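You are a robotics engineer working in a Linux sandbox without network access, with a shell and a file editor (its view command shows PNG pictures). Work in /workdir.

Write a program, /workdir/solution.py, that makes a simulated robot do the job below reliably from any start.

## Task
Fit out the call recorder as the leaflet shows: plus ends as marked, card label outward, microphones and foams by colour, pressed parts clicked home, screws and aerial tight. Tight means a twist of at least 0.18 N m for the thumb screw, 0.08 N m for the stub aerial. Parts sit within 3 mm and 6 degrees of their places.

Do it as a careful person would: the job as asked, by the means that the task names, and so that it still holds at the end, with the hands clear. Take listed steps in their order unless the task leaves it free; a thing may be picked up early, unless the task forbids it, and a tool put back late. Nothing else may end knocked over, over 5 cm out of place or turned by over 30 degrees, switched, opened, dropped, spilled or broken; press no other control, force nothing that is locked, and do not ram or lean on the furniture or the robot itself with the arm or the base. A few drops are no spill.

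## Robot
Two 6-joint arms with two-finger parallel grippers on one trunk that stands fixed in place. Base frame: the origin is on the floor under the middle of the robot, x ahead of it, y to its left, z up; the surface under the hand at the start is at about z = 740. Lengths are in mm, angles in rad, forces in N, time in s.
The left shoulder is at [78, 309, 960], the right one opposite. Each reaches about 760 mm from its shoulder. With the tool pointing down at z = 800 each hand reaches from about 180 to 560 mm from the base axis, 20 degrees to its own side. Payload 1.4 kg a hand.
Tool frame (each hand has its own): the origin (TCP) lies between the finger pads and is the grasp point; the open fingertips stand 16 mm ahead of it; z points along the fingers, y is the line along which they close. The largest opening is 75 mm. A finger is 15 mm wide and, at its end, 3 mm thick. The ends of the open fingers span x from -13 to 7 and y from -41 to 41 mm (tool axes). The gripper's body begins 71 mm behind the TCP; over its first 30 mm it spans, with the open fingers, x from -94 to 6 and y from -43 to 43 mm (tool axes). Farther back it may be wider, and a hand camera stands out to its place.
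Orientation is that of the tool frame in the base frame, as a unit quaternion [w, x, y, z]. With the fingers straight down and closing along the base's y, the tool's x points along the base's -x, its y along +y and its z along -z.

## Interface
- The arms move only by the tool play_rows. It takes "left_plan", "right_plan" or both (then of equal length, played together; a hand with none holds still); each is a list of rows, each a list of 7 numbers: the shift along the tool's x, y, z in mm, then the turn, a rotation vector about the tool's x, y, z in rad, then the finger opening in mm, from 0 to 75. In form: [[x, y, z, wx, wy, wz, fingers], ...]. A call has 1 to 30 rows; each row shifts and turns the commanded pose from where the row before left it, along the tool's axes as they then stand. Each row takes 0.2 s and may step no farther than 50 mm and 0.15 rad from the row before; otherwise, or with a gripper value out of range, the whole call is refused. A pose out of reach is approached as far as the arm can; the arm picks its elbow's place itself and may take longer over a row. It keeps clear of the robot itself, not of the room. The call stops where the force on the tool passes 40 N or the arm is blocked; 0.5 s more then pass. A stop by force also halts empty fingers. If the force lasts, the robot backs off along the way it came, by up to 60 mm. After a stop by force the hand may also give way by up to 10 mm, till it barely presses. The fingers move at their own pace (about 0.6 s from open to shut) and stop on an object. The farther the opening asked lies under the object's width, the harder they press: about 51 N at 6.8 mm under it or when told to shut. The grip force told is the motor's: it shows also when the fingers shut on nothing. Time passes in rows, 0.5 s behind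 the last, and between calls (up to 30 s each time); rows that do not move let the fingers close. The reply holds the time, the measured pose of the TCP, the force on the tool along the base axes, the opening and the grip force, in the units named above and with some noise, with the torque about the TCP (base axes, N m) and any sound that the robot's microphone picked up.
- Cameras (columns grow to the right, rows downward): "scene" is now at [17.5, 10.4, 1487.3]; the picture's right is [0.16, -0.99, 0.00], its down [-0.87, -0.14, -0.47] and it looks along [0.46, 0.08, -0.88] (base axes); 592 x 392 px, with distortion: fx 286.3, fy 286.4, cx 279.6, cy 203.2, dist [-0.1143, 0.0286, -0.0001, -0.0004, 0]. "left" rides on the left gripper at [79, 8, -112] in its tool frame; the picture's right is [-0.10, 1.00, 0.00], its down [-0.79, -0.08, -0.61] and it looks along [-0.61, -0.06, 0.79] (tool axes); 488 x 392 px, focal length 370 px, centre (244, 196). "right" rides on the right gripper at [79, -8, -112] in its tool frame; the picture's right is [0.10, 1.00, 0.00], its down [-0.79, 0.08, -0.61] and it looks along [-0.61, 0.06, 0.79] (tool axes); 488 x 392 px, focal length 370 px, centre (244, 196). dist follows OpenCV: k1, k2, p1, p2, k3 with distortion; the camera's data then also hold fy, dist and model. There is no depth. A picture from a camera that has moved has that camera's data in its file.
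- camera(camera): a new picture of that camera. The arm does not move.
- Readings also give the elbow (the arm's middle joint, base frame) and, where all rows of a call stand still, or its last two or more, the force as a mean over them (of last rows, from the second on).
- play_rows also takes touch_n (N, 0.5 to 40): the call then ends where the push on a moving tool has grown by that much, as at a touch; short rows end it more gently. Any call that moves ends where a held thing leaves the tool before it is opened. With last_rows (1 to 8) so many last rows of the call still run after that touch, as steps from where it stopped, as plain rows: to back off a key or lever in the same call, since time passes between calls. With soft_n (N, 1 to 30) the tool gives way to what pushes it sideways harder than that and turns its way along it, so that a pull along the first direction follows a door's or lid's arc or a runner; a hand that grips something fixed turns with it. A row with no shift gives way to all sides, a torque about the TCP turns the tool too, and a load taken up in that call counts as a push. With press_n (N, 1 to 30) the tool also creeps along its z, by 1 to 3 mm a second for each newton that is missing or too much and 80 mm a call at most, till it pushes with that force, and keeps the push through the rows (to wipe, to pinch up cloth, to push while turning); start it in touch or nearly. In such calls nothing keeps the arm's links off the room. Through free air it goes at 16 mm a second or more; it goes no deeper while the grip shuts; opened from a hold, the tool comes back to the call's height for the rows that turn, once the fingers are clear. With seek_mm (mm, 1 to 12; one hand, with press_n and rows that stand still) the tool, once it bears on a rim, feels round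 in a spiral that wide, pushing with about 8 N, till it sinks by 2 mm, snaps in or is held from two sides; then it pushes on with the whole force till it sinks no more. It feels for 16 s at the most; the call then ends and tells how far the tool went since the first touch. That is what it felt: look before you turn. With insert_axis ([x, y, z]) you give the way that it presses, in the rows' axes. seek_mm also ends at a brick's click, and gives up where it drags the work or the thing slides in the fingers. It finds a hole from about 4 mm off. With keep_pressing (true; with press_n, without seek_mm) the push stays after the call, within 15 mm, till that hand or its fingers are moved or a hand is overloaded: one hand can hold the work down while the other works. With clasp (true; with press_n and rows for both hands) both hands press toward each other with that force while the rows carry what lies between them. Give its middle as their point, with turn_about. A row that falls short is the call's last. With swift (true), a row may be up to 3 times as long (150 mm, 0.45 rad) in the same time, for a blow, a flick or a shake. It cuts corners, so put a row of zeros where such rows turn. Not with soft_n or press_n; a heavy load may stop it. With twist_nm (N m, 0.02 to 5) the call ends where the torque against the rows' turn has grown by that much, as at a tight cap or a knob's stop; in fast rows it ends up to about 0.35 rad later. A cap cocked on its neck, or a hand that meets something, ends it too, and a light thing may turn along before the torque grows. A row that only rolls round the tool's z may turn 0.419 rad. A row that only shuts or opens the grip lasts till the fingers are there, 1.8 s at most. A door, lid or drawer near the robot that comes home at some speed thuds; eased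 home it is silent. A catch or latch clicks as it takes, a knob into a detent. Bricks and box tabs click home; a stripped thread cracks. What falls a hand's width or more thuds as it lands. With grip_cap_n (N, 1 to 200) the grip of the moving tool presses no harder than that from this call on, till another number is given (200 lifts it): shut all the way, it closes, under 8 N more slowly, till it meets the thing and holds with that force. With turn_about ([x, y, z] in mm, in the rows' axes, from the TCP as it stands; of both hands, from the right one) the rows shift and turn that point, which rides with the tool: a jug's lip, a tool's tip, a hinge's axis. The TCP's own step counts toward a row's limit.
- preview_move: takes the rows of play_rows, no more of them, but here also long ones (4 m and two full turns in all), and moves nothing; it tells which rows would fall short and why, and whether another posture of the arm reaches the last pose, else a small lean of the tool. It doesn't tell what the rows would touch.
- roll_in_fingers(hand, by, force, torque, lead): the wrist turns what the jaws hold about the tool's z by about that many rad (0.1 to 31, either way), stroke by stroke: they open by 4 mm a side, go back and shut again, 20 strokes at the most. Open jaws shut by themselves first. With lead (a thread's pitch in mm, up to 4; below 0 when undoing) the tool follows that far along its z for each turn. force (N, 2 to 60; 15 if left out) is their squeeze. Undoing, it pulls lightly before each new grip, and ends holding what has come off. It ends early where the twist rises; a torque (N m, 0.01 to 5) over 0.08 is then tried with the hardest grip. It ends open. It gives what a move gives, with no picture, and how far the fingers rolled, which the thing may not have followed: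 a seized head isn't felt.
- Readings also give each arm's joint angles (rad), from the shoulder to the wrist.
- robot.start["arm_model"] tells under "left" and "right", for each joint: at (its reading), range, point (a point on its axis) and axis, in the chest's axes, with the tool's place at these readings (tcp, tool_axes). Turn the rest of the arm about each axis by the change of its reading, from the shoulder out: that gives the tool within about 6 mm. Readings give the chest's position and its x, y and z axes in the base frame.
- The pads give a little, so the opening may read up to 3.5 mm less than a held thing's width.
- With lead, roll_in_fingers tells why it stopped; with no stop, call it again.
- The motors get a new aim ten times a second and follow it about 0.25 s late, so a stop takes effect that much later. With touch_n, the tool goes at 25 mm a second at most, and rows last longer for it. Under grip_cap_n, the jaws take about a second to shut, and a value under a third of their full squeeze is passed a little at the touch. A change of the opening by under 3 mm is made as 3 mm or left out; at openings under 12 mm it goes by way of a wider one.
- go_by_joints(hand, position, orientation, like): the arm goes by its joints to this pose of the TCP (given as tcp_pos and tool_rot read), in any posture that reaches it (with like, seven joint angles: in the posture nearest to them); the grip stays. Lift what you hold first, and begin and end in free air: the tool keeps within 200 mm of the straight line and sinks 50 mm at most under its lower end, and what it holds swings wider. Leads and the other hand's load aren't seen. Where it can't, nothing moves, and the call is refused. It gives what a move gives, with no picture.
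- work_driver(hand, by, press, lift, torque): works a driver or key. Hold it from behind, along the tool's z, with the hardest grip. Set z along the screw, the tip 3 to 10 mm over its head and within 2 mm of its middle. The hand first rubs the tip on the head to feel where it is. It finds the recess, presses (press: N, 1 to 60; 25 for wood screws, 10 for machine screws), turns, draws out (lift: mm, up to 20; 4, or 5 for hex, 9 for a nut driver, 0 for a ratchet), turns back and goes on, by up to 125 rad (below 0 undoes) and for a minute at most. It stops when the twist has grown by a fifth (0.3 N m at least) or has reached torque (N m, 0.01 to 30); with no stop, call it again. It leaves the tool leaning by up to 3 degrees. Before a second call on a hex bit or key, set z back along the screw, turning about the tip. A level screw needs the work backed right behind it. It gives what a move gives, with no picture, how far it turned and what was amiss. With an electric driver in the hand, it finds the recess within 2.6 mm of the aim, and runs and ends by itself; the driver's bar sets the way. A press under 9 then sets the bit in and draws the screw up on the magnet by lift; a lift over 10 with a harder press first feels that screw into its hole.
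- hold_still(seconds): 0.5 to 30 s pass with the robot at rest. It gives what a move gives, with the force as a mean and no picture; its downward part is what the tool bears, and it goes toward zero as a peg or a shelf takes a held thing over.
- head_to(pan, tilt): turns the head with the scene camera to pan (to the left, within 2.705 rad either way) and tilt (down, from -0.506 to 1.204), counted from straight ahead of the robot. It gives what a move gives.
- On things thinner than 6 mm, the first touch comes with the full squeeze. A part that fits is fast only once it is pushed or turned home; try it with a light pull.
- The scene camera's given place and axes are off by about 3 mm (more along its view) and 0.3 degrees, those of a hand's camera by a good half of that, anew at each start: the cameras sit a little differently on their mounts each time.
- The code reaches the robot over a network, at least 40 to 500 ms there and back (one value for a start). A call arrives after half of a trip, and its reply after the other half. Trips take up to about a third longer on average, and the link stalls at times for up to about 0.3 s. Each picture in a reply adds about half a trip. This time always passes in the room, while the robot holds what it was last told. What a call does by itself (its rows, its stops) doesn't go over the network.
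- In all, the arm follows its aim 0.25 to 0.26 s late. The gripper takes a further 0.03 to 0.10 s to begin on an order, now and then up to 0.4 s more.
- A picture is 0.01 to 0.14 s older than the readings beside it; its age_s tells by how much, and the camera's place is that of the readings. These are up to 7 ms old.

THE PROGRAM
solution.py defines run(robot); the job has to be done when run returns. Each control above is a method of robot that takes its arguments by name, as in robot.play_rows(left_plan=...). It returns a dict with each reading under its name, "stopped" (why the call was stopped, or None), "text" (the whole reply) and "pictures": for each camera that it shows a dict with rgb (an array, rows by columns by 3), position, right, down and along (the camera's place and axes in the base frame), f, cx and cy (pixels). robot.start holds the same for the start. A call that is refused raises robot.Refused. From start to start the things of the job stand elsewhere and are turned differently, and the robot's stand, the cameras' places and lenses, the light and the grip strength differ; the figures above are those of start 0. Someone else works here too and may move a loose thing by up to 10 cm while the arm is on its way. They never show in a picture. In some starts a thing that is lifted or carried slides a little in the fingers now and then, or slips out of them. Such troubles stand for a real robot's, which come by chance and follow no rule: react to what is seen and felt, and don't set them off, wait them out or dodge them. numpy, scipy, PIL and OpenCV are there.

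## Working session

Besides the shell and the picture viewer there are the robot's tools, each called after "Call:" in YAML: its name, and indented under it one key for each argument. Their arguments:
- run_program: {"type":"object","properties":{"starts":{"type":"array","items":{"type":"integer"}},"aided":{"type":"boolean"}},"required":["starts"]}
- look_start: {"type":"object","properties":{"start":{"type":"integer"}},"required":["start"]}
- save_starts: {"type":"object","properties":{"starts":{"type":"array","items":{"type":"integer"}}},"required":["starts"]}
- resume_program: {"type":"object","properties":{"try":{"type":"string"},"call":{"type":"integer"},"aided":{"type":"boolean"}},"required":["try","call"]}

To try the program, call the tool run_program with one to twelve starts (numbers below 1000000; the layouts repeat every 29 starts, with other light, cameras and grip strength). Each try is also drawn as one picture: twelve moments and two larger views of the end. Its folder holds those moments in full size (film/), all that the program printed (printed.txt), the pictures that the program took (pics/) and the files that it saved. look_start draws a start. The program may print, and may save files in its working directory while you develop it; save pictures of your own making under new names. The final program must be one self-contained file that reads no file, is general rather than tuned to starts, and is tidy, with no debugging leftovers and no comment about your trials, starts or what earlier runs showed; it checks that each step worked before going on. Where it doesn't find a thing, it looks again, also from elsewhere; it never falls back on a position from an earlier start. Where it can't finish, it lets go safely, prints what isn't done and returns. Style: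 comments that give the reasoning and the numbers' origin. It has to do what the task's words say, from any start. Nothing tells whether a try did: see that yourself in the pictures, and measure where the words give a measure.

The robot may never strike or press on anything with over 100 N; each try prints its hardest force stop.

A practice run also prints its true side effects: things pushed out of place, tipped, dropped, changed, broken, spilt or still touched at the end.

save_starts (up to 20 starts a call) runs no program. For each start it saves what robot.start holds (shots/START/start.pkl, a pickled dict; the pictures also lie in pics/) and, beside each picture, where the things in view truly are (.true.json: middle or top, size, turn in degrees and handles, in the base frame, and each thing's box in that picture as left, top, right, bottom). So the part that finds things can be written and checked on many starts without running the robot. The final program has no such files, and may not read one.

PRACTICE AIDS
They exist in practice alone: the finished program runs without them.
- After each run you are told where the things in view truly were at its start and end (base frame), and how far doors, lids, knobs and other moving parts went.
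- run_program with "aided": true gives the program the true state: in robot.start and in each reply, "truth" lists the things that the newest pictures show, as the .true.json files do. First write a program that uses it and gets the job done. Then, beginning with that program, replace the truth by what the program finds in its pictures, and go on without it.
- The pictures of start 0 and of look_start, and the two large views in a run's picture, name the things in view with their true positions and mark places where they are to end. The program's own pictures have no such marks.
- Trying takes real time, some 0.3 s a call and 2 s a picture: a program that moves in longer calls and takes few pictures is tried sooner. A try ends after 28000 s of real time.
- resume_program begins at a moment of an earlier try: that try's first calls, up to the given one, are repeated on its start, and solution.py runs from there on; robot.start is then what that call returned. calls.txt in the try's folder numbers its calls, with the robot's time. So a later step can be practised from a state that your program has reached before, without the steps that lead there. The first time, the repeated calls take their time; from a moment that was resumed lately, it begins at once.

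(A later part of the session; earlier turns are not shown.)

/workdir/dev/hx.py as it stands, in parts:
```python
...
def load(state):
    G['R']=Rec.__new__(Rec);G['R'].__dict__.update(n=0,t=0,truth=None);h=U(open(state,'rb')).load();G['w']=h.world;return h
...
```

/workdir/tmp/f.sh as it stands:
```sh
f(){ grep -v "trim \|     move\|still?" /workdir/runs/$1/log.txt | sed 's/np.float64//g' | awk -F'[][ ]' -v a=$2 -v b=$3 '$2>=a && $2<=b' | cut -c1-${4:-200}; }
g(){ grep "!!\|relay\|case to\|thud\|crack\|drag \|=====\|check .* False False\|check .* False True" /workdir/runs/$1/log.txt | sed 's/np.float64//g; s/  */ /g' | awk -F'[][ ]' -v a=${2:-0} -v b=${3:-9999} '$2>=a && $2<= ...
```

```bash
cd /workdir && . tmp/f.sh; f 032_start76 184 222 220 | grep -v "^\[.*advance"; echo; f 032_start76 272 306 220; echo; f 032_start76 356 420 220
```

```text
[184 381] study True [ 0.43 -0.63 -1.75 -0.01 -0.06  0.02] [0.02 0.06 1.  ] card:[ 4.2 -1.2  0.7] case:[ 4.2 -0.2  2.2] [255.0, -68.0, 763.0] yaw -90.0 tilt 4 ov/0184.jpg
[184 381] check card True True 1 True [ 0.75 -1.79  0.07] [255.0, -68.0, 763.0] yaw -90.0 tilt 4 [302.0, -4.0, 764.0] yaw -91.0 tilt 0
[184 381] relay red microphone left 21.7 [480.    47.48 752.25] [ 0.    1.   -0.07]
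[189 406] look left [('red microphone', (0.56), (1.0))] ov/0189.jpg
[192 410] look left [('red microphone', (0.53), (1.0))] ov/0192.jpg
[203 426] at grip 21 [-2.39  1.22 -1.15 -0.02  0.01  0.01]
[204 427] shut 63.9 59.2
[205 430] lifted [ 2.87 -2.98  0.79  0.    0.02 -0.01]
[209 433] look left [('red microphone', (0.68), (0.99))] ov/0209.jpg
[209 433] in hand [-1.02  0.34 -0.14 -0.01 -0.    0.02] red microphone:[5.7 1.1 0. ]
[212 439] look left [('red microphone', (0.79), (0.99))] ov/0212.jpg
[214 443] down [ 2.1   1.35 -0.83 -0.01  0.01  0.  ] [-3.0, 2.5, 2.3]
[220 450] look left [('red microphone', (0.65), (1.0))] ov/0220.jpg
[220 450] ===== red microphone red microphone left 5.3 [-0.03 -0.64 -0.77] [468.0, 81.0, 750.0] yaw 13.0 tilt 94

[272 533] look left [('case', (0.7), (0.8)), ('red microphone', (0.42), (1.0))] ov/0272.jpg
[272 533] check red microphone True True 1 True [ 1.42 -0.41  0.02] [362.0, 81.0, 801.0] yaw 120.0 tilt 0 [302.0, -4.0, 764.0] yaw -91.0 tilt 0
[272 533] advance yellow microphone
[272 533] relay yellow microphone right 22.5 [ 320.   -167.48  752.25] [-0.   -1.   -0.07]
[277 559] look right [('yellow microphone', (0.69), (0.47))] ov/0277.jpg
[280 562] look right [('yellow microphone', (0.69), (0.41))] ov/0280.jpg
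[289 576] at grip 35 [-1.22  0.5   0.   -0.01 -0.01  0.  ]
[290 578] shut 63.9 58.7
[291 580] lifted [ 9.83  0.51  8.03  0.    0.03 -0.  ]
[293 582] look right [('yellow microphone', (0.68), (0.97))] ov/0293.jpg
[293 582] in hand [-1.58 -0.37  0.06 -0.    0.   -0.  ] yellow microphone:[7.2 2.3 1.4]
[296 591] look right [('yellow microphone', (0.7), (0.98))] ov/0296.jpg
[298 594] down [ 3.36 -1.7  -1.45  0.    0.01  0.  ] [-0.3, -1.7, 8.1]
[305 603] look right [('yellow microphone', (0.53), (1.0))] ov/0305.jpg
[305 603] advance yellow microphone
[305 603] ===== yellow microphone yellow microphone right 5.0 [-0.01  0.64 -0.77] [307.0, -202.0, 750.0] yaw -20.0 tilt 94

[358 686] look right [('case', (0.73), (0.37)), ('yellow microphone', (0.5), (1.0))] ov/0358.jpg
[358 686] check yellow microphone True True 1 True [0.49 0.78 0.  ] [361.0, -89.0, 801.0] yaw 153.0 tilt 0 [302.0, -4.0, 764.0] yaw -91.0 tilt 0
[358 686] advance red foam
[358 686] ===== red foam red foam right 2.8 [ 0.22  0.14 -0.97] [424.0, -138.0, 760.0] yaw -35.0 tilt 180
[364 694] look right [('red foam', 0.0, (1.0))] ov/0364.jpg
[364 694] !! Trying again: the red foam is not where it was
[368 700] advance red foam
[371 706] lost red foam
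[371 706] inspect right [485.12 -84.   789.85] doubt: ['leaflet'] ov/0371.jpg
[371 706] ===== red foam red foam right 2.7 [ 0.25  0.01 -0.97] [424.0, -138.0, 760.0] yaw -35.0 tilt 180
[375 716] look right [('red foam', (0.43), (1.0))] ov/0375.jpg
[378 720] look right [('red foam', (0.39), (1.0))] ov/0378.jpg
[380 724] at grip 14 [ 1.22 -0.33 -0.62  0.    0.    0.  ]
[383 728]  pinch 30.8 30.6
[386 732]  pinch 30.55 29.6
[386 732] shut 29.6 0.4
[387 735] lifted [ 2.41 -0.1   2.21  0.01  0.    0.  ]
[391 738] look right [('red foam', (0.29), (0.93))] ov/0391.jpg
[391 738] in hand [ 1.49 -0.99  4.29 -0.03 -0.11  0.02] red foam:[ 8.5 -1.5  4. ]
[391 738] advance red foam
[394 746] look right [('case', (0.65), (0.58)), ('red foam', (0.4), (0.94))] ov/0394.jpg
[398 751] look right [('case', (0.65), (0.57)), ('red foam', (0.52), (0.95))] ov/0398.jpg
[398 751] in hand [ 1.09 -1.25  5.81 -0.04 -0.17  0.02] case:[6.5 0.2 1.1] red foam:[ 6.1 -0.7  5.1]
[403 758] look right [('red foam', (0.53), (0.96))] ov/0403.jpg
[403 758] hop [0.57 0.47] -> [-0.45  1.6  27.61] [1.7, 3.1, 0.4] [1.25 1.31]
[411 769] look right [('red foam', (0.57), (0.97))] ov/0411.jpg
[411 769] hop [-0.57 -0.14] -> [ 0.3   0.77 26.41] [2.9, 2.5, 0.1] [1.25 1.31]
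[412 771] !! Trying again: the red foam did not find its way in
[416 777] advance red foam
[416 777] !! Trying again: there is nowhere to put the red foam
[419 794] advance red foam
[419 794] !! Trying again: there is nowhere to put the red foam
```

View /workdir/runs/032_start76/film.png

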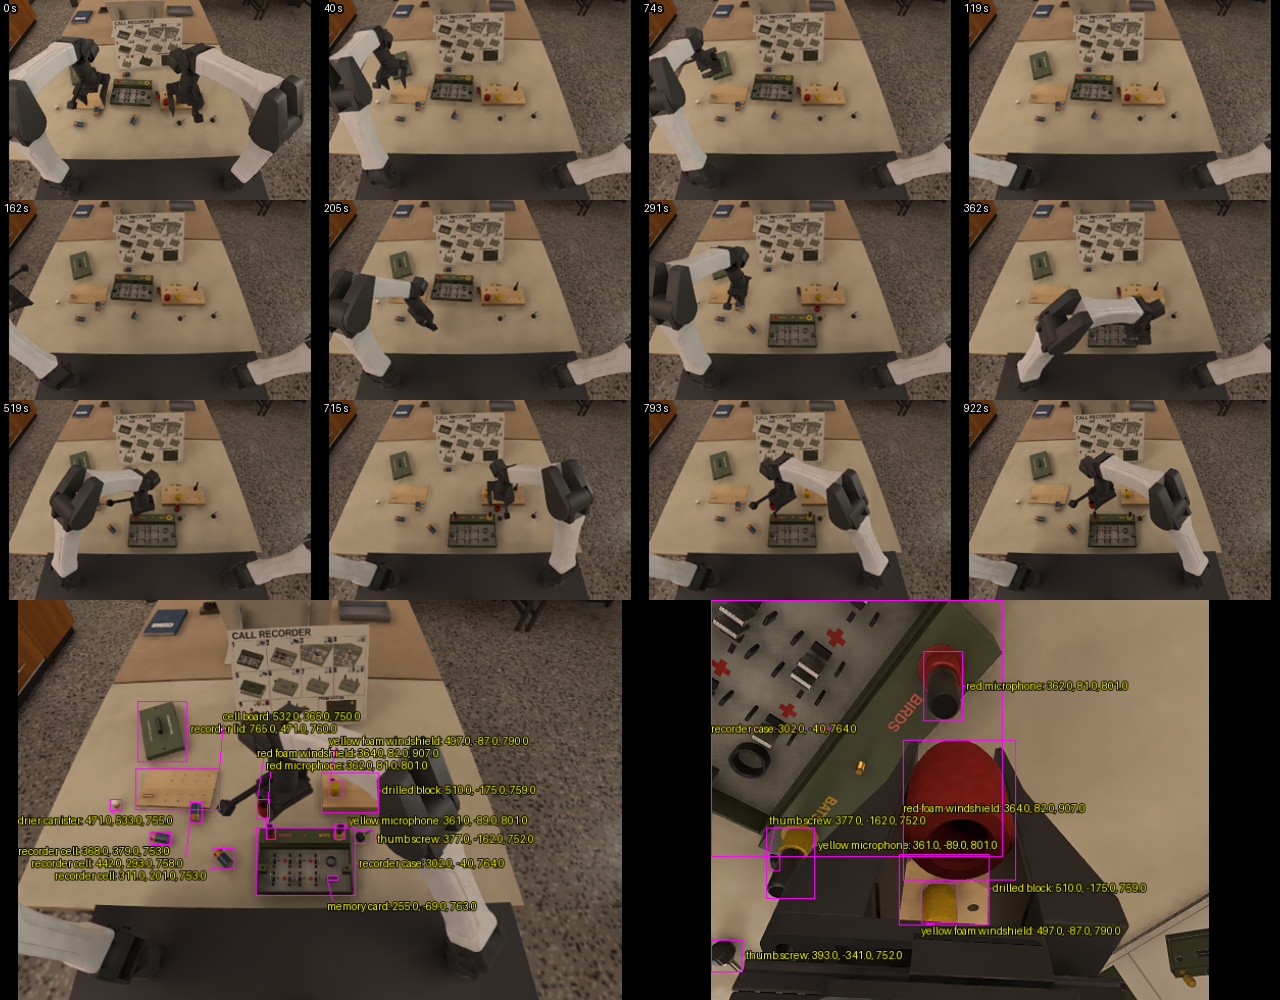

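```bash
cd /workdir && . tmp/f.sh; f 032_start76 0 122 220; python - <<'E'
import pickle,glob
for f in sorted(glob.glob('/workdir/runs/032_start76/ov/*.pkl'))[:30]:
    d=pickle.load(open(f,'rb'))
    print(f[-8:-4],[(t['name'][:8],t['centre'],t['tilt']) for t in d['truth'] if 'foam' in t['name'] or 'case' in t['name']])
E
```

```text
[6 13] ink [np.float32(33.856014), np.float32(23.414324)]
[6 13] survey ov/0006.jpg
[10 29] inspect left [569.59 108.67 764.  ] doubt: ['lid', 'board', 'leaflet', 'yellow foam', 'yellow microphone', 'cell 1', 'cell 2', 'cell 3', 'cell 4', 'aerial', 'screw 1', 'screw 2', 'card', 'drier'] ov/0010.jpg
[13 36] inspect left [767.1  472.93 760.5 ] doubt: ['board', 'leaflet', 'yellow foam', 'yellow microphone', 'cell 1', 'cell 2', 'cell 3', 'cell 4', 'aerial', 'screw 1', 'screw 2', 'card', 'drier'] ov/0013.jpg
[16 40] inspect left [520.62 343.96 750.5 ] doubt: ['leaflet', 'yellow foam', 'yellow microphone', 'cell 1', 'cell 2', 'cell 3', 'aerial', 'screw 1', 'screw 2', 'card'] ov/0016.jpg
[21 57] inspect right [ 482.02 -144.8   790.  ] doubt: ['leaflet', 'cell 1', 'cell 2', 'cell 3', 'aerial', 'screw 1', 'screw 2', 'card'] ov/0021.jpg
[27 79] inspect left [717.54 150.62 753.  ] doubt: ['leaflet', 'cell 2', 'cell 3', 'aerial', 'screw 1', 'screw 2', 'card'] ov/0027.jpg
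[30 85] inspect left [369.81 379.02 753.  ] doubt: ['leaflet', 'cell 3', 'aerial', 'screw 1', 'screw 2', 'card'] ov/0030.jpg
[33 90] inspect left [395.97  89.45 753.  ] doubt: ['leaflet', 'aerial', 'screw 1', 'screw 2', 'card'] ov/0033.jpg
[36 94] lost aerial
[36 94] inspect left [537.19 -21.7  747.5 ] doubt: ['leaflet', 'aerial', 'screw 1', 'card'] ov/0036.jpg
[40 107] lost aerial
[40 107] lost card
[40 107] inspect left [527.29 149.82 754.5 ] doubt: ['leaflet', 'aerial', 'screw 1', 'card'] ov/0040.jpg
[43 114] lost aerial
[43 114] inspect left [310.82 518.13 747.5 ] doubt: ['leaflet', 'aerial', 'screw 1', 'card'] ov/0043.jpg
[47 125] inspect right [ 387.71 -334.23  762.9 ] doubt: ['leaflet', 'card'] ov/0047.jpg
[52 140] inspect left [565.91 287.25 764.58] doubt: ['leaflet', 'card'] ov/0052.jpg
[56 150] survey ov/0056.jpg
[58 152] survey ov/0058.jpg
[61 158] inspect left [650. 350. 755.] doubt: ['leaflet', 'card'] ov/0061.jpg
[64 164] lost card
[64 164] inspect left [321.29 608.22 756.  ] doubt: ['leaflet', 'card'] ov/0064.jpg
[67 168] inspect left [350. 700. 755.] doubt: ['leaflet', 'card'] ov/0067.jpg
[70 172] inspect left [450. 500. 755.] doubt: ['leaflet'] ov/0070.jpg
[70 172] case: staying 357.38 best [(2.6), (2.6), (2.7)]
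[70 172] case to [310.   0.] -1.57 left 2.8 [ 0.  0. -1.] ['cell 3']
[70 172] relay cell 3 left 4.7 [302.99 182.99 752.71] [ 0.71  0.71 -0.  ]
[74 185] look left [('cell 3', (0.61), (1.0))] ov/0074.jpg
[77 188] look left [('cell 3', (0.62), (1.0))] ov/0077.jpg
[80 194] at grip 14 [ 0.5  -0.02  0.14  0.    0.   -0.  ]
[81 196] shut 25.2 58.4
[82 198] lifted [ 3.17  0.38  5.21  0.    0.01 -0.  ]
[84 200] look left [('cell 3', (0.61), (0.99))] ov/0084.jpg
[84 200] in hand [-0.6  -0.03 -0.62  0.   -0.01  0.  ] cell 3:[ 3.7 -0.8  1. ]
[87 205] look left [('cell 3', (0.62), (0.99))] ov/0087.jpg
[89 209] down [ 3.09  4.67 -0.62 -0.02  0.01  0.  ] [-0.7, -1.1, 5.7]
[95 217] look left [('cell 3', (0.68), (1.0))] ov/0095.jpg
[95 217] case: staying 335.71 best [(1.4), (1.4), (1.6)]
[95 217] case to [310.   0.] -1.57 left 2.8 [-0.  0. -1.] []
[99 229] look left [('case', (0.65), (0.39))] ov/0099.jpg
[104 234] look left [('case', (0.68), (0.42))] ov/0104.jpg
[107 239] at grip 14 [ 0.27  0.13 -1.07  0.01 -0.02  0.01]
[108 240] shut 3.1 58.9
[109 243] lifted [ 2.12 -8.91 10.7   0.04  0.   -0.01]
[112 249] look left [('case', 0.0, (0.36))] ov/0112.jpg
[114 254] down [-3.64 -2.45 -4.16  0.01 -0.02  0.  ] [-1.6, 1.9, -2.3]
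[121 263] look left [('case', (0.67), (0.39))] ov/0121.jpg
[121 263] case: staying -0.95 best [(1.4), (1.4), (1.6)]
[121 263] advance cell
[121 263] advance cell
[121 263] advance cell
[121 263] advance cell
[121 263] advance card
[121 263] ===== card card left 2.6 [-0. -0. -1.] [503.0, 445.0, 765.0] yaw -93.0 tilt 0
0006 [('recorder', [566.0, 107.0, 764.0], 0), ('red foam', [477.0, -85.0, 790.0], 0), ('yellow f', [477.0, -145.0, 790.0], 0)]
0010 [('recorder', [566.0, 107.0, 764.0], 0), ('red foam', [477.0, -85.0, 790.0], 0), ('yellow f', [477.0, -145.0, 790.0], 0)]
0013 [('recorder', [566.0, 107.0, 764.0], 0), ('red foam', [477.0, -85.0, 790.0], 0), ('yellow f', [477.0, -145.0, 790.0], 0)]
0016 [('recorder', [566.0, 107.0, 764.0], 0), ('red foam', [477.0, -85.0, 790.0], 0), ('yellow f', [477.0, -145.0, 790.0], 0)]
0021 [('recorder', [566.0, 107.0, 764.0], 0), ('red foam', [477.0, -85.0, 790.0], 0), ('yellow f', [477.0, -145.0, 790.0], 0)]
0027 [('recorder', [566.0, 107.0, 764.0], 0), ('red foam', [477.0, -85.0, 790.0], 0), ('yellow f', [477.0, -145.0, 790.0], 0)]
0030 [('recorder', [566.0, 107.0, 764.0], 0), ('red foam', [477.0, -85.0, 790.0], 0), ('yellow f', [477.0, -145.0, 790.0], 0)]
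0033 [('recorder', [566.0, 107.0, 764.0], 0), ('red foam', [477.0, -85.0, 790.0], 0), ('yellow f', [477.0, -145.0, 790.0], 0)]
0036 [('recorder', [566.0, 107.0, 764.0], 0), ('red foam', [477.0, -85.0, 790.0], 0), ('yellow f', [477.0, -145.0, 790.0], 0)]
0040 [('recorder', [566.0, 107.0, 764.0], 0), ('red foam', [477.0, -85.0, 790.0], 0), ('yellow f', [477.0, -145.0, 790.0], 0)]
0043 [('recorder', [566.0, 107.0, 764.0], 0), ('red foam', [477.0, -85.0, 790.0], 0), ('yellow f', [477.0, -145.0, 790.0], 0)]
0047 [('recorder', [566.0, 107.0, 764.0], 0), ('red foam', [477.0, -85.0, 790.0], 0), ('yellow f', [477.0, -145.0, 790.0], 0)]
0052 [('recorder', [566.0, 107.0, 764.0], 0), ('red foam', [477.0, -85.0, 790.0], 0), ('yellow f', [477.0, -145.0, 790.0], 0)]
0056 [('recorder', [566.0, 107.0, 764.0], 0), ('red foam', [477.0, -85.0, 790.0], 0), ('yellow f', [477.0, -145.0, 790.0], 0)]
0058 [('recorder', [566.0, 107.0, 764.0], 0), ('red foam', [477.0, -85.0, 790.0], 0), ('yellow f', [477.0, -145.0, 790.0], 0)]
0061 [('recorder', [566.0, 107.0, 764.0], 0), ('red foam', [477.0, -85.0, 790.0], 0), ('yellow f', [477.0, -145.0, 790.0], 0)]
0064 [('recorder', [566.0, 107.0, 764.0], 0), ('red foam', [477.0, -85.0, 790.0], 0), ('yellow f', [477.0, -145.0, 790.0], 0)]
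0067 [('recorder', [566.0, 107.0, 764.0], 0), ('red foam', [477.0, -85.0, 790.0], 0), ('yellow f', [477.0, -145.0, 790.0], 0)]
0070 [('recorder', [566.0, 107.0, 764.0], 0), ('red foam', [477.0, -85.0, 790.0], 0), ('yellow f', [477.0, -145.0, 790.0], 0)]
0074 [('recorder', [566.0, 107.0, 764.0], 0), ('red foam', [477.0, -85.0, 790.0], 0), ('yellow f', [477.0, -145.0, 790.0], 0)]
0077 [('recorder', [566.0, 107.0, 764.0], 0), ('red foam', [477.0, -85.0, 790.0], 0), ('yellow f', [477.0, -145.0, 790.0], 0)]
0084 [('recorder', [566.0, 107.0, 764.0], 0), ('red foam', [477.0, -85.0, 790.0], 0), ('yellow f', [477.0, -145.0, 790.0], 0)]
0087 [('recorder', [566.0, 107.0, 764.0], 0), ('red foam', [477.0, -85.0, 790.0], 0), ('yellow f', [477.0, -145.0, 790.0], 0)]
0095 [('recorder', [566.0, 107.0, 764.0], 0), ('red foam', [477.0, -85.0, 790.0], 0), ('yellow f', [477.0, -145.0, 790.0], 0)]
0099 [('recorder', [566.0, 107.0, 764.0], 0), ('red foam', [477.0, -85.0, 790.0], 0), ('yellow f', [477.0, -145.0, 790.0], 0)]
0104 [('recorder', [566.0, 107.0, 764.0], 0), ('red foam', [477.0, -85.0, 790.0], 0), ('yellow f', [477.0, -145.0, 790.0], 0)]
0112 [('recorder', [298.0, 2.0, 797.0], 7), ('red foam', [424.0, -138.0, 760.0], 180), ('yellow f', [477.0, -145.0, 790.0], 0)]
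0121 [('recorder', [302.0, -4.0, 764.0], 0), ('red foam', [424.0, -138.0, 760.0], 180), ('yellow f', [477.0, -145.0, 790.0], 0)]
0125 [('recorder', [302.0, -4.0, 764.0], 0), ('red foam', [424.0, -138.0, 760.0], 180), ('yellow f', [477.0, -145.0, 790.0], 0)]
0128 [('recorder', [302.0, -4.0, 764.0], 0), ('red foam', [424.0, -138.0, 760.0], 180), ('yellow f', [477.0, -145.0, 790.0], 0)]
```

```bash
cd /workdir && cat dev/p6_plan.py
```

```text
from p5_world import *

# ---------------------------------------------------------------- planning
# The trunk's platform and the head's mast, as the head's camera shows them.
TRUNK = [slab((-200, 170), (-420, 420), (0, 895)), drum(70, (895, 1500))]
HOVER = 45.0        # a hand comes and goes straight down and up over this height
FINGERTIP = np.array([1.0, 0, 16])


class Grip:
    """The tool's pose on a thing, the thing's width there, and what speaks against it."""

    def __init__(self, pose, width, cost=0.0, fits=True):
        self.pose, self.width, self.cost = pose, width, cost
        self.fits = fits        # whether the thing can be fitted in this grip, or only moved
        # A thing that points at the hand's camera hides its own tip.
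        self.cost += 6 * max(abs(unit(MOUNT["left"][:3, 3] * (1, 0, 1)) @ inv(pose)[:3, 2]) - 0.85, 0)


def grips(point, width, slants, depths=(7,), cost=0.0, across=(0,), fits=True):
    """Grips that close along y (turned by `across` about z) on a point, which then lies
    `depth` ahead of the TCP. The tool comes down -z, slanted about the closing line."""
    return [Grip(shift(point) @ turn(a * Z) @ turn(-np.radians(s) * Y) @ DOWN @ shift(1, 0, -d), width,
                 cost + 0.06 * (d - depths[0]), fits) for a in across for s in slants for d in depths]


def by_ends(length):
    """Grips from end to end, for a thing that lies along a wall."""
    return [Grip(shift(0, 0, length / 2) @ turn(s * HALF * X) @ DOWN @ shift(1, 0, -depth), length, 1.0 + depth / 12, False)
            for s in (-1, 1) for depth in (9, 11.5)]


def both(*degrees):
    return sorted({s * d for d in degrees for s in (-1, 1)})


STEEP, ANY = both(0, 15, 30, 40), both(0, 15, 30, 45, 55, 65, 75, 90, 110, 130)
FLIPS = (0, np.pi)
GRIPS = {
    CELL: grips((0, 0, 24), 25.4, both(90, 75, 105, 60, 120, 50, 130), (9, 12))
    + grips((0, 0, 38), 25.4, both(0, 25, 40), fits=False) + grips((0, 0, 10), 25.4, both(180, 155, 140), fits=False)
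    + by_ends(49),
    CARD: grips((0, 0, 25), 2, STEEP, (10,), across=FLIPS),
    DRIER: grips((0, 0, 22), 18.7, STEEP, (9,)) + grips((0, 0, 18), 18.7, both(45, 50), (11,))
    + grips((0, 0, 15), 18.7, both(65, 90, 115, 135), (11,), fits=False) + by_ends(30),
    SCREW: grips((0, 0, 39), 25.5, ANY, (8, 12)),
    AERIAL: grips((0, 0, 12), 20.8, ANY, (9, 12)) + by_ends(68),
    LID: grips((0, 0, 33), 14, both(0, 15), (10,), across=FLIPS)
    + [g for x in (-26, 0, 26) for g in grips((x, 0, 34), 14, both(30, 40, 47, 53), (10,), abs(x) / 30, FLIPS, False)]
    + grips((0, 0, 33), 70, STEEP, (10,), 1.5, (HALF, -HALF), False),
    CASE: [g for x in (-35, 35) for g in grips((x, 58.5, 28), 45, STEEP, (8,), across=FLIPS)]
    + [g for x in (-60, -20, 20, 60) for g in grips((x, -79.6, 20), 2.8, STEEP, (8,), 1.5, FLIPS)]
    + [g for x in (-113.6, 113.6) for y in (-55, 12) for g in grips((x, y, 20), 2.8, STEEP, (8,), 2.0, (HALF, -HALF))]}
for colour in SOCKETS:
    GRIPS[MICROPHONES[colour]] = grips((0, 0, 22), 20.2, ANY, (9, 12)) + grips((0, 0, 48), 15.6, ANY, (9, 12), 0.3) + by_ends(65)
    GRIPS[FOAMS[colour]] = grips((0, 0, 27), 31.8, ANY, (6,))


class Stance:
    """One way for an arm to be at a thing in a grip."""

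    def __init__(self, arm, grip, tool, swivel, cost):
        self.arm, self.grip, self.tool, self.swivel, self.cost = arm, grip, tool, swivel, cost
        self.opening = 75
        # It comes and goes upward, as far as the fingers' plane allows.
        self.up = unit(Z - tool[:3, 1] * tool[2, 1])

    def raised(self, height):
        return shift(self.up * height) @ self.tool


def solids_of(kind, pose):
    return [(pose @ local, half, is_round) for local, half, is_round in kind.solids]


def level(pose):
    """A round thing's pose, spun so that its y axis is level."""
    return pose if abs(pose[2, 2]) > 0.95 else frame(Z, pose[:3, 2], pose[:3, 3])


class Planner:
    """Chooses grips and ways that the arms can manage without touching anything."""

    def __init__(self, world):
        self.world = world
        self.failed = []        # (body, tool's pose); a new try prefers another way

    def obstacles(self, but=(), arm=None, extra=()):
        """All that stands still; with `arm`, the other arm too."""
        solids = [solid for b in self.world.known(but) if not any(b.rides(a) for a in self.world.arms)
                  for solid in solids_of(b.kind, b.pose)]
        other = arm and self.world.other(arm)
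        return Obstacles([*solids, *TRUNK, *extra], other and other.balls(other.q, self.riders(other)))

    def riders(self, arm):
        """The balls of a hand and of what it holds."""
        return np.vstack([hand_balls(max(arm.width, arm.grip))]
                         + [moved(b.local, b.kind.balls) for b in self.world.things if b.parent is arm])

    def stances(self, arm, body, pose, grip, obstacles, placing=False, swivels=(0,), strict=True):
        """The ways to hold a body at `pose` in this grip, best first. A lying thing swivels
        into line as the fingers close on it. Plans are made with `strict` margins, so
        that they can still be carried out when things turn out to lie a little differently."""
        kind, out = body.kind, []
        margin, least, skew = (0.09, 1.2, 0.5) if strict else (0.04, -1.0, 0.65)
        count = kind.turns or (24 if strict else 48)
        pose = pose if kind.turns else level(pose)
        own = Obstacles(solids_of(kind, pose))
        pivot = apply(pose @ grip.pose, (-1, 0, 9))
        for swivel in swivels:
            there = about(pivot, np.r_[0, 0, 0, 0, 0, swivel]) @ pose
            if swivel and obstacles.clearance(moved(there, kind.balls) + (0, 0, 6, 0), table=False) < least - 0.7:
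                continue
            for k in range(count):
                tool = there @ turn(2 * np.pi * k / count * Z) @ grip.pose
                if tool[2, 2] > -0.35 or abs(tool[2, 1]) > skew:
                    continue
                stance = Stance(arm, grip, tool, swivel, grip.cost + 3 * abs(swivel) + 3 * abs(tool[2, 1]))
                low, high = arm.solve(tool, margin), arm.solve(stance.raised(HOVER), margin)
                if low is None or high is None or (strict and own.clearance(moved(tool, PALM), table=False) < 4):
                    continue
                costs = []
                for spare in 30 * abs(swivel) + np.array([20, 13, 7]):
                    opening = min(grip.width + spare, 75)
                    room = self.room(arm, stance, low, opening, obstacles)
                    if room > least:
                        costs.append((4 / max(room, 1) + max(1 - room, 0) + 8 / (opening - grip.width), opening))
                    if room > 5:
                        break
                if costs:
                    cost, stance.opening = min(costs)
                    stance.cost += cost + 0.12 / min(slack(low), slack(high), 0.5) + (2.5 if placing else 1) * (1 + tool[2, 2])
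                    stance.cost += sum(max(3 - 6 * norm(gap(T, tool) * (0.005, 0.005, 0.005, 1, 1, 1)), 0)
                                       for b, T in self.failed if b is body)
                    out.append(stance)
        return sorted(out, key=lambda s: s.cost)

    def room(self, arm, stance, q, opening, obstacles):
        """The least gap round a hand on its way to a stance, 8 mm at most. The
        body and the links, whose shapes are rougher, need 4 mm more."""
        hand = hand_balls(opening)
        hand[-len(PALM):, 3] += 4
        room = min(obstacles.clearance(moved(stance.tool, hand), far=8), 8)
        if room > -1:
            balls = [moved(stance.raised(h), hand) for h in (8, 20, HOVER)] + [arm.balls(q, hand[:0])]
            room = min(room, obstacles.clearance(np.vstack(balls), far=8))
        return room

    def takes(self, body, but=(), strict=True):
        """For each arm and grip, the best stance to take a body from where it lies."""
        pose, obstacles, best = body.pose, self.obstacles([body, *but]), {}
        lying = not body.kind.turns and abs(pose[2, 2]) < 0.5
        for swivels in ((0,), (-0.25, 0.25), (-0.5, 0.5))[:3 if lying else 1]:
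            for arm in self.world.arms:
                for grip in GRIPS[body.kind]:
                    if (arm, grip) not in best:
                        for stance in self.stances(arm, body, pose, grip, obstacles, swivels=swivels, strict=strict)[:1]:
                            best[arm, grip] = stance
        return best

    def ways_out(self, body, obstacles):
        """Clear shifts on the table that bring a body nearer or give it more room, best first."""
        balls = moved(body.pose, body.kind.balls)

        def room(way):
            return obstacles.clearance(balls + np.r_[way, 0], far=20, table=False)

        def plight(way):
            far = min(norm((body.centre + way - arm.foot[:3, 3])[:2]) for arm in self.world.arms)
            return max(far - 610, 0) - (0.2 if body.kind.big else 2) * room(way) + 0.05 * norm(way)

        least, ways = min(room(np.zeros(3)) - 0.5, 6), []
        for heading in circle(1, 0):
            for way in heading * np.arange(8, 90, 8)[:, None]:
                if room(way) < least or self.world.inside(body.centre + way) < 60:
                    break
                ways.append(way)
        ways.sort(key=plight)
        return [w for k, w in enumerate(ways) if all(unit(w) @ unit(v) < 0.99 for v in ways[:k])][:5]

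    def rake(self, body):
        """A stance of the shut fingertips behind a body or, where they can't get
        there, on top of it; and the way to draw them. None if there is none."""
        obstacles, own, hand = self.obstacles([body]), Obstacles(solids_of(body.kind, body.pose)), hand_balls(0)
        heights = np.arange(apply(body.pose, body.kind.mesh.points)[:, 2].max() + 8, TABLE + 3, -2.0)
        behind, options = np.arange(-body.kind.size, min(body.kind.size, 40) + 40, 5.0), []
        for rank, way in enumerate(self.ways_out(body, obstacles)):
            tips = (body.centre * (1, 1, 0) - behind[:, None] * unit(way))[:, None] + heights[:, None] * Z
            for arm, tilt, spin in itertools.product(self.world.arms, (0, 0.4, 0.7, 0.9, 1.05, 1.2), both(0, HALF, 1.9)):
                radial = turn(np.arctan2(*(body.centre - arm.foot[:3, 3])[1::-1]) * Z)
                R = radial @ turn(-tilt * Y) @ turn(spin * Z) @ DOWN @ shift(-FINGERTIP)
                if arm.solve(shift(tips[0, -1]) @ R) is None:
                    continue
                # How far down the hand gets at each point, and how deep it then hooks behind something.
                balls = np.pad(tips, ((0, 0), (0, 0), (0, 1)))[:, :, None] + moved(R, hand)
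                free = (own.distances(balls.reshape(-1, 4), far=2).reshape(balls.shape[:3]) > 0).all(-1)
                lowest = np.maximum(np.cumprod(free, 1).sum(1) - 1, 0)
                on = own.distances((balls[np.arange(len(behind)), lowest] - (0, 0, 3, 0)).reshape(-1, 4), far=2, table=False)
                rest, on = heights[lowest], (on.reshape(len(behind), -1)[:, :len(FINGER) * 2] < 0).any(1)
                for k in range(3, len(behind)):
                    hook = rest[max(k - 8, 0):k].max() - rest[k]
                    if hook > 3 or (on[k - 3:k + 1].all() and rest[k - 3:k].min() >= rest[k]):
                        cost = 0.6 * rank - np.clip(hook, 0, 12) / 4 + 1.5 * tilt + 0.015 * behind[k] * (1 if hook > 3 else 0.3)
                        options.append((cost, arm, shift(tips[k, lowest[k]]) @ R, way + unit(way) * 12))
        for cost, arm, tool, way in sorted(options, key=lambda o: o[0]):
            stance = Stance(arm, None, tool, 0, cost)
            stance.up = Z
            poses = [shift(way * t + Z * h) @ tool for t in (0, 0.3, 0.6, 1) for h in (0, 20, HOVER)]
            if all(q is not None and obstacles.clearance(arm.balls(q, hand), far=4, table=False) > 2
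                   and obstacles.clearance(moved(T, PALM), far=8) > 6 for T in poses for q in [arm.solve(T, 0.08)]):
                return stance, way
        return None

    def route(self, arm, goal, room):
        """Joint angles to `goal` that keep `room` mm from everything; None if there is no way."""
        start, obstacles, hand = arm.q, self.obstacles(arm=arm), self.riders(arm)

        def gap_at(q):
            return obstacles.clearance(arm.balls(q, hand), far=room + 1)

        def lifted(q, height, draw):
            T = arm.frames(q)[-1]
            inward = unit((arm.foot[:3, 3] - T[:3, 3]) * (1, 1, 0))
            up = arm.solve(shift(Z * height + inward * draw) @ T, 0.03) if height else q
            return np.clip(q - (0, height / 450, 0, 0, 0, 0), LOW + 0.05, HIGH - 0.05) if up is None else up

        # Near its ends the way may be as tight as the ends are.
        ends = [(q, min(gap_at(q) - 1.5, room)) for q in (start, goal)]
        for a, b, draw in ((0, 0, 0), (50, 0, 0), (0, 50, 0), (50, 50, 0), (110, 110, 0), (110, 110, 70), (190, 190, 70)):
            corners = [start, lifted(start, a, draw), lifted(goal, b, draw), goal]
            path = []
            for p, q in zip(corners, corners[1:]):
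                n = int(np.ceil(np.abs((q - p) * (1.3, 1.3, 1.3, 1, 1, 0.5)).max() / 0.05))
                path += [p + (q - p) * (k + 1) / n for k in range(n)]
            if all(gap_at(q) >= min(least + 60 * norm(q - end) for end, least in ends + [(q, room)]) for q in path):
                return path[::-2][::-1] or [goal]
        return None
```

```bash
cd /workdir && cat dev/p5_world.py
```

```text
from p4_arm import *

# ------------------------------------------------------------------- world
HEAD_TILT = 1.03        # with it the head's camera sees the table from edge to edge
RESTING = np.array([1, 1, 0.02, 0.001, 0.001, 0.012])       # scatter of a thing on a level top, for each mm sideways
TUMBLE = np.array([0, 0, 3, 0.15, 0.15, 0.1])               # and what is added where it may be caught aslant


class World:
    """What the robot believes of the room, and how it looks at it."""

    def __init__(self, robot):
        self.robot, self.belief = robot, Belief()
        self.arms = [Arm(robot, self.belief, name) for name in ("left", "right")]
        self.head = Body(self.belief, "head")
        self.told_head = camera_pose(robot.start["pictures"]["scene"])
        self.head.put(self.told_head, np.repeat([3.5, 0.005], 3))
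        self.table = self.spots = None      # two opposite corners, and points all over it
        self.gains = {}
        self.things = []
        # They are looked for in this order: large and plain things first.
        self.case, self.lid = self.add("case", CASE), self.add("lid", LID)
        self.board, self.block = self.add("board", BOARD), self.add("block", BLOCK)
        self.leaflet = self.add("leaflet", LEAFLET)
        self.foams = {c: self.add(c + " foam", kind) for c, kind in FOAMS.items()}
        self.microphones = {c: self.add(c + " microphone", kind) for c, kind in MICROPHONES.items()}
        self.cells = [self.add(f"cell {k + 1}", CELL) for k in range(4)]
        self.aerial = self.add("aerial", AERIAL)
        self.screws = [self.add(f"screw {k + 1}", SCREW) for k in range(2)]
        self.card, self.drier = self.add("card", CARD), self.add("drier", DRIER)
        for arm in self.arms:
            self.measure_mount(arm, robot.start["pictures"][arm.name])

    def add(self, name, kind):
        self.things.append(Body(self.belief, name, kind))
        return self.things[-1]

    def known(self, but=()):
        return [b for b in self.things if b.known and b not in but]

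    def items(self, but=()):
        return [b.item for b in self.known(but)]

    def other(self, arm):
        return self.arms[arm is self.arms[0]]

    def held(self, arm):
        return next((b for b in self.things if b.parent is arm), None)

    def inside(self, points):
        """How far points lie inside the table's edge."""
        return np.minimum(points[..., :2] - self.table[0], self.table[1] - points[..., :2]).min(-1)

    def ground(self, points, but=()):
        """The height of the top that lies under each point."""
        points = np.atleast_2d(points)
        z = np.full(len(points), TABLE)
        for b in self.known(but):
            for pose, half, _ in b.kind.solids if b.kind.big and b is not self.leaflet else ():
                if half[0] > 100 and half[1] > 15:
                    T = b.pose @ pose
                    over = (np.abs(apply(inv(T), points)[:, :2]) < half[:2]).all(1)
                    z[over] = np.maximum(z[over], T[2, 3] + half[2])
        return z

    # ---------------------------------------------------------- pictures
    def measure_mount(self, arm, picture):
        """Finds the camera's place on the hand from the fingers' outlines. It
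        differs from the mean by about 1 mm, 2 mm along the view, and 2 mrad."""
        rgb = picture["rgb"].astype(np.float32)
        rgb *= PAINTS[MAT] / np.percentile(rgb.reshape(-1, 3), 70, axis=0).astype(np.float32)
        view = View(rgb, picture["f"], (picture["cx"] - 0.5, picture["cy"] - 0.5), MOUNT[arm.name])
        items = hand_meshes(arm.side, arm.width)
        prior, x = np.diag(np.array([1, 1, 2.2, 0.0025, 0.0025, 0.0025]) ** -2.0), np.zeros(6)
        for reach, blur in ((12, 6), (8, 3), (6, 2), (4, 1.4), (3, 1), (3, 0.8)):
            view.pose, H, g = MOUNT[arm.name] @ nudge(x), prior.copy(), prior @ x
            for k in (0, 1):
                outline, local = Outline(view, items, k, most=300), inv(view.pose) @ items[k][1]
                outline.search(reach)
                now = outline.offsets(local)
                miss, weight = outline.match(now, blur)
                weight *= (np.linalg.norm(outline.step, axis=1) > 50) / (1 + blur ** 2)
                J = np.array([(outline.offsets(inv(nudge(d)) @ local) - now) / d.sum() for d in STEPS]).T
                H, g = H + J.T @ (J * weight[:, None]), g + J.T @ (weight * miss)
            x -= np.linalg.solve(H, g)
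        arm.mount = MOUNT[arm.name] @ nudge(x)

    def look(self, carrier):
        """A new picture from an arm or the head, taken at rest."""
        if carrier is self.head:
            return self.view(carrier, self.robot.camera(camera="scene")["pictures"]["scene"])
        for _ in range(3):      # the joints creep on for about a second
            before, picture = carrier.told, self.robot.camera(camera=carrier.name)["pictures"][carrier.name]
            carrier.take(self.robot.hold_still(seconds=0.5))
            log("still?", gap(before, carrier.told) * (1, 1, 1, 1e3, 1e3, 1e3))  # DEV
            if norm(gap(before, carrier.told)[:3]) < 0.5:
                break
        return self.view(carrier, picture)

    def view(self, carrier, picture):
        rgb, f = picture["rgb"].astype(np.float32), picture["f"]
        centre = np.array([picture["cx"], picture["cy"]]) - 0.5
        blind = np.zeros(rgb.shape[:2], np.uint8)
        if picture.get("dist") is not None:
            K = np.array([[f, 0, centre[0]], [0, picture["fy"], centre[1]], [0, 0, 1]])
            centre = centre + 30        # room for the corners, which the lens draws in
            maps = cv2.initUndistortRectifyMap(K, np.array(picture["dist"], float), None, np.array(
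                [[f, 0, centre[0]], [0, f, centre[1]], [0, 0, 1]]), (rgb.shape[1] + 60, rgb.shape[0] + 60), cv2.CV_32FC1)
            rgb = np.maximum(cv2.remap(rgb, *maps, cv2.INTER_CUBIC, borderMode=cv2.BORDER_REPLICATE), 0)
            blind = cv2.remap(blind, *maps, cv2.INTER_NEAREST, borderValue=1)
        if carrier is self.head:
            told = camera_pose(picture)
            self.head.local, self.told_head = self.head.local @ inv(self.told_head) @ told, told
        view = View(rgb, f, centre, None)
        view.carrier, view.blind = carrier, blind
        self.aim_view(view)
        for arm in self.arms:
            if arm is carrier:
                view.robot = [(mesh, inv(arm.mount) @ pose) for mesh, pose in hand_meshes(arm.side, arm.width)]
            else:
                balls = moved(inv(view.pose), arm.balls(arm.q, hand_balls(arm.width)))
                for ball in balls[balls[:, 2] > 40]:
                    u, v = np.clip(view.pixels(ball[:3]), -9999, 9999).astype(int)
                    cv2.circle(blind, (int(u), int(v)), int((1.25 * ball[3] + 8) * f / ball[2]) + 1, 1, -1)
        self.balance(view)
        return view

    def aim_view(self, view):
        view.pose = self.head.pose if view.carrier is self.head else view.carrier.pose @ view.carrier.mount

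    def balance(self, view):
        """Scales the colours so that the bare table looks like MAT, and marks where the table is."""
        h, w = view.blind.shape
        spots = view.at_height(np.stack(np.meshgrid(np.arange(w), np.arange(h)), -1), TABLE)[..., :2]
        if self.table is None:
            bare = (np.abs(spots - (500, 0)) < (230, 520)).all(-1)      # within the arms' reach there is table
        else:
            bare = view.table = self.inside(spots) > 12
        bare = bare & (view.blind == 0) & (Drawing(view, self.items()).owner == -1)
        if bare.sum() > 8000 or view.carrier not in self.gains:
            values = view.raw[bare if bare.sum() > 500 else view.blind == 0]
            level = values.sum(1)
            low, high = np.percentile(level, (40, 85))          # shadows and strays are left out
            self.gains[view.carrier] = PAINTS[MAT] / np.median(values[(level >= low) & (level <= high)], 0)
        view.develop(self.gains[view.carrier])
        if self.table is None:
            like = (misfit(cv2.blur(view.rgb, (3, 3)), MAT) < 0.8) & (view.blind == 0)
            like &= (np.abs(spots - (550, 0)) < (420, 720)).all(-1)
            like = cv2.morphologyEx(like.astype(np.uint8), cv2.MORPH_OPEN, np.ones((7, 7), np.uint8))
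            _, labels, stats, _ = cv2.connectedComponentsWithStats(like)
            self.table = np.percentile(spots[labels == 1 + stats[1:, 4].argmax()], (0.1, 99.9), axis=0)
            self.table[1, 0] = 970      # glare can whiten the far part, which is out of reach anyway
            spots = np.mgrid[150:850:50, -700:701:50, TABLE:TABLE + 1].reshape(3, -1).T
            self.spots = spots[self.inside(spots) > 10]
            self.spots[:, 2] += 15
            self.balance(view)

    # ----------------------------------------------------------- measuring
    def doubt(self, view, body):
        """How the filter's errors move a body against a camera, and the covariance
        of that motion with what one look may be off by: some tenths of a pixel
        in an outline mislead most along the line of sight."""
        centre = body.centre
        A = body.motion(centre) - view.carrier.motion(centre)
        ray = centre - view.pose[:3, 3]
        pixel_size = norm(ray) / view.f
        noise = np.diag(np.repeat([0.3 * pixel_size, (0.35 if body.kind.big else 0.7) * pixel_size / body.kind.size], 3) ** 2)
        noise[:3, :3] += np.outer(ray, ray) * ((0.6 if body.kind.big else 0.7) * pixel_size / body.kind.size) ** 2
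        return A, A @ self.belief.cov @ A.T + noise

    def sight(self, view, body, moved_by=0.0, enough=0.42, guesses=()):
        """Measures a body in a view. If it may have slid, by `moved_by` mm, it may also have tilted, lie end for end
        or be at one of the poses `guesses`. Returns the share of its outline that was found, or 0 if that wasn't enough."""
        self.aim_view(view)
        group = [body] + [b for b in self.known() if b.rides(body)]
        others, cov, slid = self.items(group), self.belief.cov, self.freedom(body) * moved_by
        # Each account is a pose, its further scatter, and how much better it has to fit than the first.
        twins = [body.pose @ body.kind.twin] if moved_by and body.kind.twin is not None and abs(body.pose[2, 2]) < 0.9 else []
        if moved_by and body.kind is SCREW and body.parent is None:
            twins = self.rests(view, body)
        accounts = [(body.pose, 0 * slid, 0.0)]
        if moved_by:
            accounts += [(T, slid, 0.06) for T in [*twins, *guesses, body.pose]]
            accounts += [(T, slid + TUMBLE, 0.1) for T in [body.pose, *guesses[:1]] if not body.kind.turns]
        if moved_by and body is self.case:
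            accounts += [(body.pose @ shift(x * X), slid, 0.1) for x in (-25, 25)]       # its clips repeat along it
        if body.kind.soft or body.kind in (BLOCK, BOARD) or (body is self.case and self.lid.parent is body):
            enough *= 0.7       # foam, wood and green on green have faint edges
        best = -np.inf, 0.0, cov, body.local, None
        for k, (pose, spread, handicap) in enumerate(accounts):
            self.belief.cov, body.local = cov.copy(), inv(body.base) @ pose
            self.belief.loosen(body.slot, spread)
            A, S = self.doubt(view, body)
            found = fit(view, [b.item for b in group], others, body.centre, S)
            if found and found[1] >= enough:
                x, support, H, count = found
                # Even a wrong outline finds some edges by chance; a long one that fits tells the more.
                merit = support - 0.004 * x @ np.linalg.solve(S, x)
                evidence = count * (merit - handicap - 0.7 * enough)
                if evidence > best[0]:
                    best = evidence, merit, self.belief.cov, body.local, (A, S, x, np.linalg.inv(np.linalg.inv(S) + H))
            if best[1] > (0.6 if body.kind.big else 0.68) and k >= len(twins):
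                break
        _, merit, self.belief.cov, body.local, measured = best
        if measured:
            self.belief.update(*measured)
            self.aim_view(view)
        return max(merit, 0.01) if measured else 0.0

    def rests(self, view, screw):
        """A screw's head looks much the same from all sides and its steel shaft hardly shows, so
        every way of resting is tried about the head. Returns the three that fit a view best."""
        head, others, found = apply(screw.pose, SCREW_HEAD), self.items([screw]), []
        uv, ground = view.project(head), self.ground(head, [screw])[0]
        for tilt, height in SCREW.rests[:3 if ground < TABLE + 25 else 4]:      # the last is in a hole
            for yaw in np.arange(16) * np.pi / 8 if 0 < tilt < 3 else [0]:
                T = turn(yaw * Z) @ turn(tilt * Y) @ shift(-SCREW_HEAD)
                z = ground + height - apply(T, SCREW.middle)[2]
                outline = Outline(view, [(SCREW.mesh, shift(view.at_height(uv, z)) @ T)] + others, 0, 8)
                for score, d in outline.slide(12, 1) if outline.count >= 12 else ():
                    found.append((np.sqrt(outline.count) * (score - 0.2), shift(view.at_height(uv + d, z)) @ T))
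        return [T for _, T in sorted(found, key=lambda f: -f[0])[:3]]

    def shares(self, view):
        """How much of each known thing a view should show, 0 to 1; nothing of small things far off."""
        self.aim_view(view)
        things, owner, out = self.known(), Drawing(view, self.items()).owner, {}
        for body in things:
            local = apply(inv(view.pose) @ body.pose, body.kind.dots[0])
            uv = view.pixels(local)
            own = [k for k, b in enumerate(things) if b is body or b.rides(body)]
            out[body] = np.mean(((uv > 2) & (uv < view.size - 3)).all(1) & (local[:, 2] < (700 if body.kind.big else 480))
                                & (local[:, 2] > 40) & np.isin(pixel(owner, uv), own) & (pixel(view.blind, uv) == 0))
        return out

    def review(self, view):
        """Measures all that a hand's view should show, and searches it for what is missing."""
        shares = self.shares(view)
        for body in self.known([self.leaflet]):
            if shares[body] > (0.25 if body.kind.big else 0.55) and not (body.fitted and not body.kind.big):
                if self.sight(view, body, 3 if body.sure else 6):
                    body.sure = True
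                elif shares[body] > (0.6 if body.kind.big else 0.7) and not (body.fitted or isinstance(body.parent, Arm)):
                    if not body.sure:
                        self.lose(body)
                    body.sure = False
        for body, rivals in self.search(view, [b for b in self.things if not b.known and not b.kind.big]).items():
            if self.shares(view)[body] > 0.55:
                body.known = body.sure = bool(self.sight(view, body, 3, guesses=rivals + ([body.perch.pose] if body.perch else [])))
        local = apply(inv(view.pose), self.spots)
        uv, drawing = view.pixels(local), Drawing(view, self.items())
        seen = (((uv > 25) & (uv < view.size - 25)).all(1) & (local[:, 2] > 0) & (local[:, 2] < 480)
                & (pixel(drawing.near, uv) * (local[:, 2] - 25) < 1) & (pixel(view.blind, uv) == 0))
        for body in self.things:
            body.unseen = (body.unseen | body.sure) & (~seen | body.known)

    def lose(self, body):
        """A thing isn't where it was thought to be; it may be anywhere."""
        log("lost", body.name)
        body.local, body.parent = body.pose, None
        body.known = body.sure = False

    def freedom(self, body):
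        """How a body may shift and turn, in its parent's axes, for each mm that it slides."""
        if isinstance(body.parent, Arm):        # flat pads hold it in their plane, where it slides mostly downward
            x, _, z = np.maximum(np.abs(body.base[2, :3]), 0.4)
            return np.array([x, 0, z, 0, 0.005, 0] if body is self.card else [x, 0.05, z, 0.003, 0.03, 0.01])
        if body is self.leaflet:
            return np.array([2, 2, 0.5, 0.001, 0.004, 0.01])        # its stand isn't known exactly
        if body.kind.big:
            return RESTING * (1, 1, 1, 0.1, 0.1, 0.6)
        return np.array([1, 1, 0.15, 0.01, 0.01, 0.035])

    # ----------------------------------------------------------- searching
    def candidates(self, clues, body):
        """The likeliest ways for a body to rest in a view: [(score, mean, pose), ...]."""
        view, kind = clues.view, body.kind
        maps = clues.maps(kind)
        radius = kind.size * view.f / max(view.pose[2, 3] - TABLE, 60) * 0.85
        heat = cv2.GaussianBlur(np.maximum(maps[0].max(0), 0), (0, 0), 0.3 * radius)
        v, u = np.nonzero((heat >= cv2.dilate(heat, np.ones((5, 5), np.uint8))) & (heat > 0.04))
        seeds = np.c_[u, v][np.argsort(-heat[v, u])]
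        seeds = seeds[:5 if kind.big else 16]
        spread = square(9) * 0.65 * radius
        uv, seed = (seeds[:, None] + spread).reshape(-1, 2), np.repeat(np.arange(len(seeds)), len(spread))
        levels = [TABLE] if kind.big else np.unique(np.r_[TABLE, self.ground(view.at_height(uv, TABLE + 25), [body]).round(1)])
        found = {}
        for r, (tilt, height) in enumerate(kind.rests if len(uv) else ()):
            centres = np.vstack([view.at_height(uv, z + height) for z in levels])
            z = centres[:, 2] - height
            fits = kind.big | (np.abs(self.ground(centres, [body]) - z) < 0.2)
            if height < kind.length / 2 - 1 and not tilt:
                fits &= z > TABLE + 25          # sunk into a hole, which only the block and the case have
            centres, owner = centres[fits], np.tile(seed, len(levels))[fits]
            if body is self.leaflet:
                yaws = [0.0]                    # it faces the robot
            else:
                yaws = np.arange(0, 2 * np.pi / max(kind.turns, 1), np.pi / 8) if tilt or kind.turns else [0.0]
            for yaw in yaws if len(centres) else ():
                total = clues.weigh(kind, maps, turn(yaw * Z) @ turn(tilt * Y), centres, 2)[0]
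                for s in np.unique(owner):
                    k = np.where(owner == s, total, -np.inf).argmax()
                    key = (s, r, len(yaws) > 1 and int(yaw / np.pi * 2 + 0.01))
                    if key not in found or total[k] > found[key][0]:
                        found[key] = total[k], centres[k], yaw, tilt
        out = []
        for _, centre, yaw, tilt in sorted(found.values(), key=lambda f: -f[0])[:8]:
            for step in (1, 0.6, 0.35, 0.2, 0.1):
                centres = centre + np.c_[square(5) * kind.size * 0.2 * step, np.zeros(25)]
                tries = [(clues.weigh(kind, maps, turn(a * Z) @ turn(tilt * Y), centres), a)
                         for a in (yaw + step * np.array([0, -0.25, 0.25]) if tilt or kind.turns else [yaw])]
                (total, mean, _), yaw = max(tries, key=lambda t: t[0][0].max())
                centre = centres[total.argmax()]
            # Where it is a close call, a thing that can stand is taken to stand.
            out.append((total.max() * (1 if tilt else 1.1), mean[total.argmax()], shift(centre) @ turn(yaw * Z) @ turn(tilt * Y) @ shift(-kind.middle)))
        return sorted(out, key=lambda c: -c[0])

    def search(self, view, bodies):
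        """Looks for unknown bodies anywhere in a view. Parts resemble each other, so whichever explains
        most takes its place first. Returns those found, each with other ways in which it may rest there."""
        if not bodies:
            return {}
        self.aim_view(view)
        clues, found = Clues(view, self.items(), 1 if view.carrier is self.head else 4), {}
        queue = [[np.inf, None, b] for b in bodies]
        while queue:
            # Large things come first and in their order, as the others lie on and behind them.
            _, poses, body = queue[0] if queue[0][2].kind.big else max(queue, key=lambda e: e[0])
            if poses is None:
                scores, means, poses = zip(*(self.candidates(clues, body) or [(0, 0, None)]))
                for e in queue:
                    if e[2].kind is body.kind:
                        e[:2] = scores[0], poses
                if means[0] < (0.5 if body.kind.big else 0.12):
                    queue = [e for e in queue if e[2].kind is not body.kind]
                continue
            queue = [[score, None, b] for score, _, b in queue if b is not body]
            self.anchor(view, body, poses[0])
            if body.kind.big:
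                self.sight(view, body, enough=0.25)
            if body is self.lid:
                self.read_lid(view)
            clues.explain(self.items(), view.window(body.kind.mesh, body.pose, 6))
            found[body] = [T for T in poses if norm(apply(T, body.kind.middle) - body.centre) < body.kind.size
                           and T[:3, 2] @ body.pose[:3, 2] < 0.97][:4]
        return found

    def read_lid(self, view):
        """Only its lettering tells the lid's sides apart. The bold line is on its -y side."""
        ink = []
        for y in (-34, 34):
            strip = apply(inv(view.pose) @ self.lid.pose, np.c_[square(40) * (70, 16) + (0, y), np.full(1600, 23)])
            grey = pixel(view.rgb.sum(-1), view.pixels(strip))
            ink.append(np.maximum(grey - np.median(grey), 0).mean())
        log("ink", ink)  # DEV
        if ink[1] > ink[0]:
            self.lid.local = self.lid.local @ turn(np.pi * Z)

    def tell_planks(self, view):
        """The board and the block look much alike, so each is also tried in the other's place."""
        pair, cov = (self.board, self.block), np.diag(np.square(10 * self.freedom(self.board)))

        def support(body, pose):
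            found = fit(view, [(body.kind.mesh, pose)], self.items(pair), apply(pose, body.kind.middle), cov)
            return found[1] if found else 0

        poses = [b.pose for b in pair]
        if sum(map(support, pair, poses[::-1])) > sum(map(support, pair, poses)):
            for body, pose in zip(pair, poses[::-1]):
                self.anchor(view, body, pose)
                self.sight(view, body, 8, enough=0.25)

    def anchor(self, view, body, pose):
        """Puts a body where a view shows it; sideways it shares that camera's errors."""
        body.put(pose, np.zeros(6))
        A = view.carrier.motion(body.centre) * np.array([1, 1, 0, 0, 0, 1])[:, None]
        cov = self.belief.cov
        cov[body.slot] = A @ cov
        cov[:, body.slot] = cov @ A.T
        self.belief.loosen(body.slot, self.freedom(body) * (2 + 0.005 * norm(body.centre - view.pose[:3, 3])))
```

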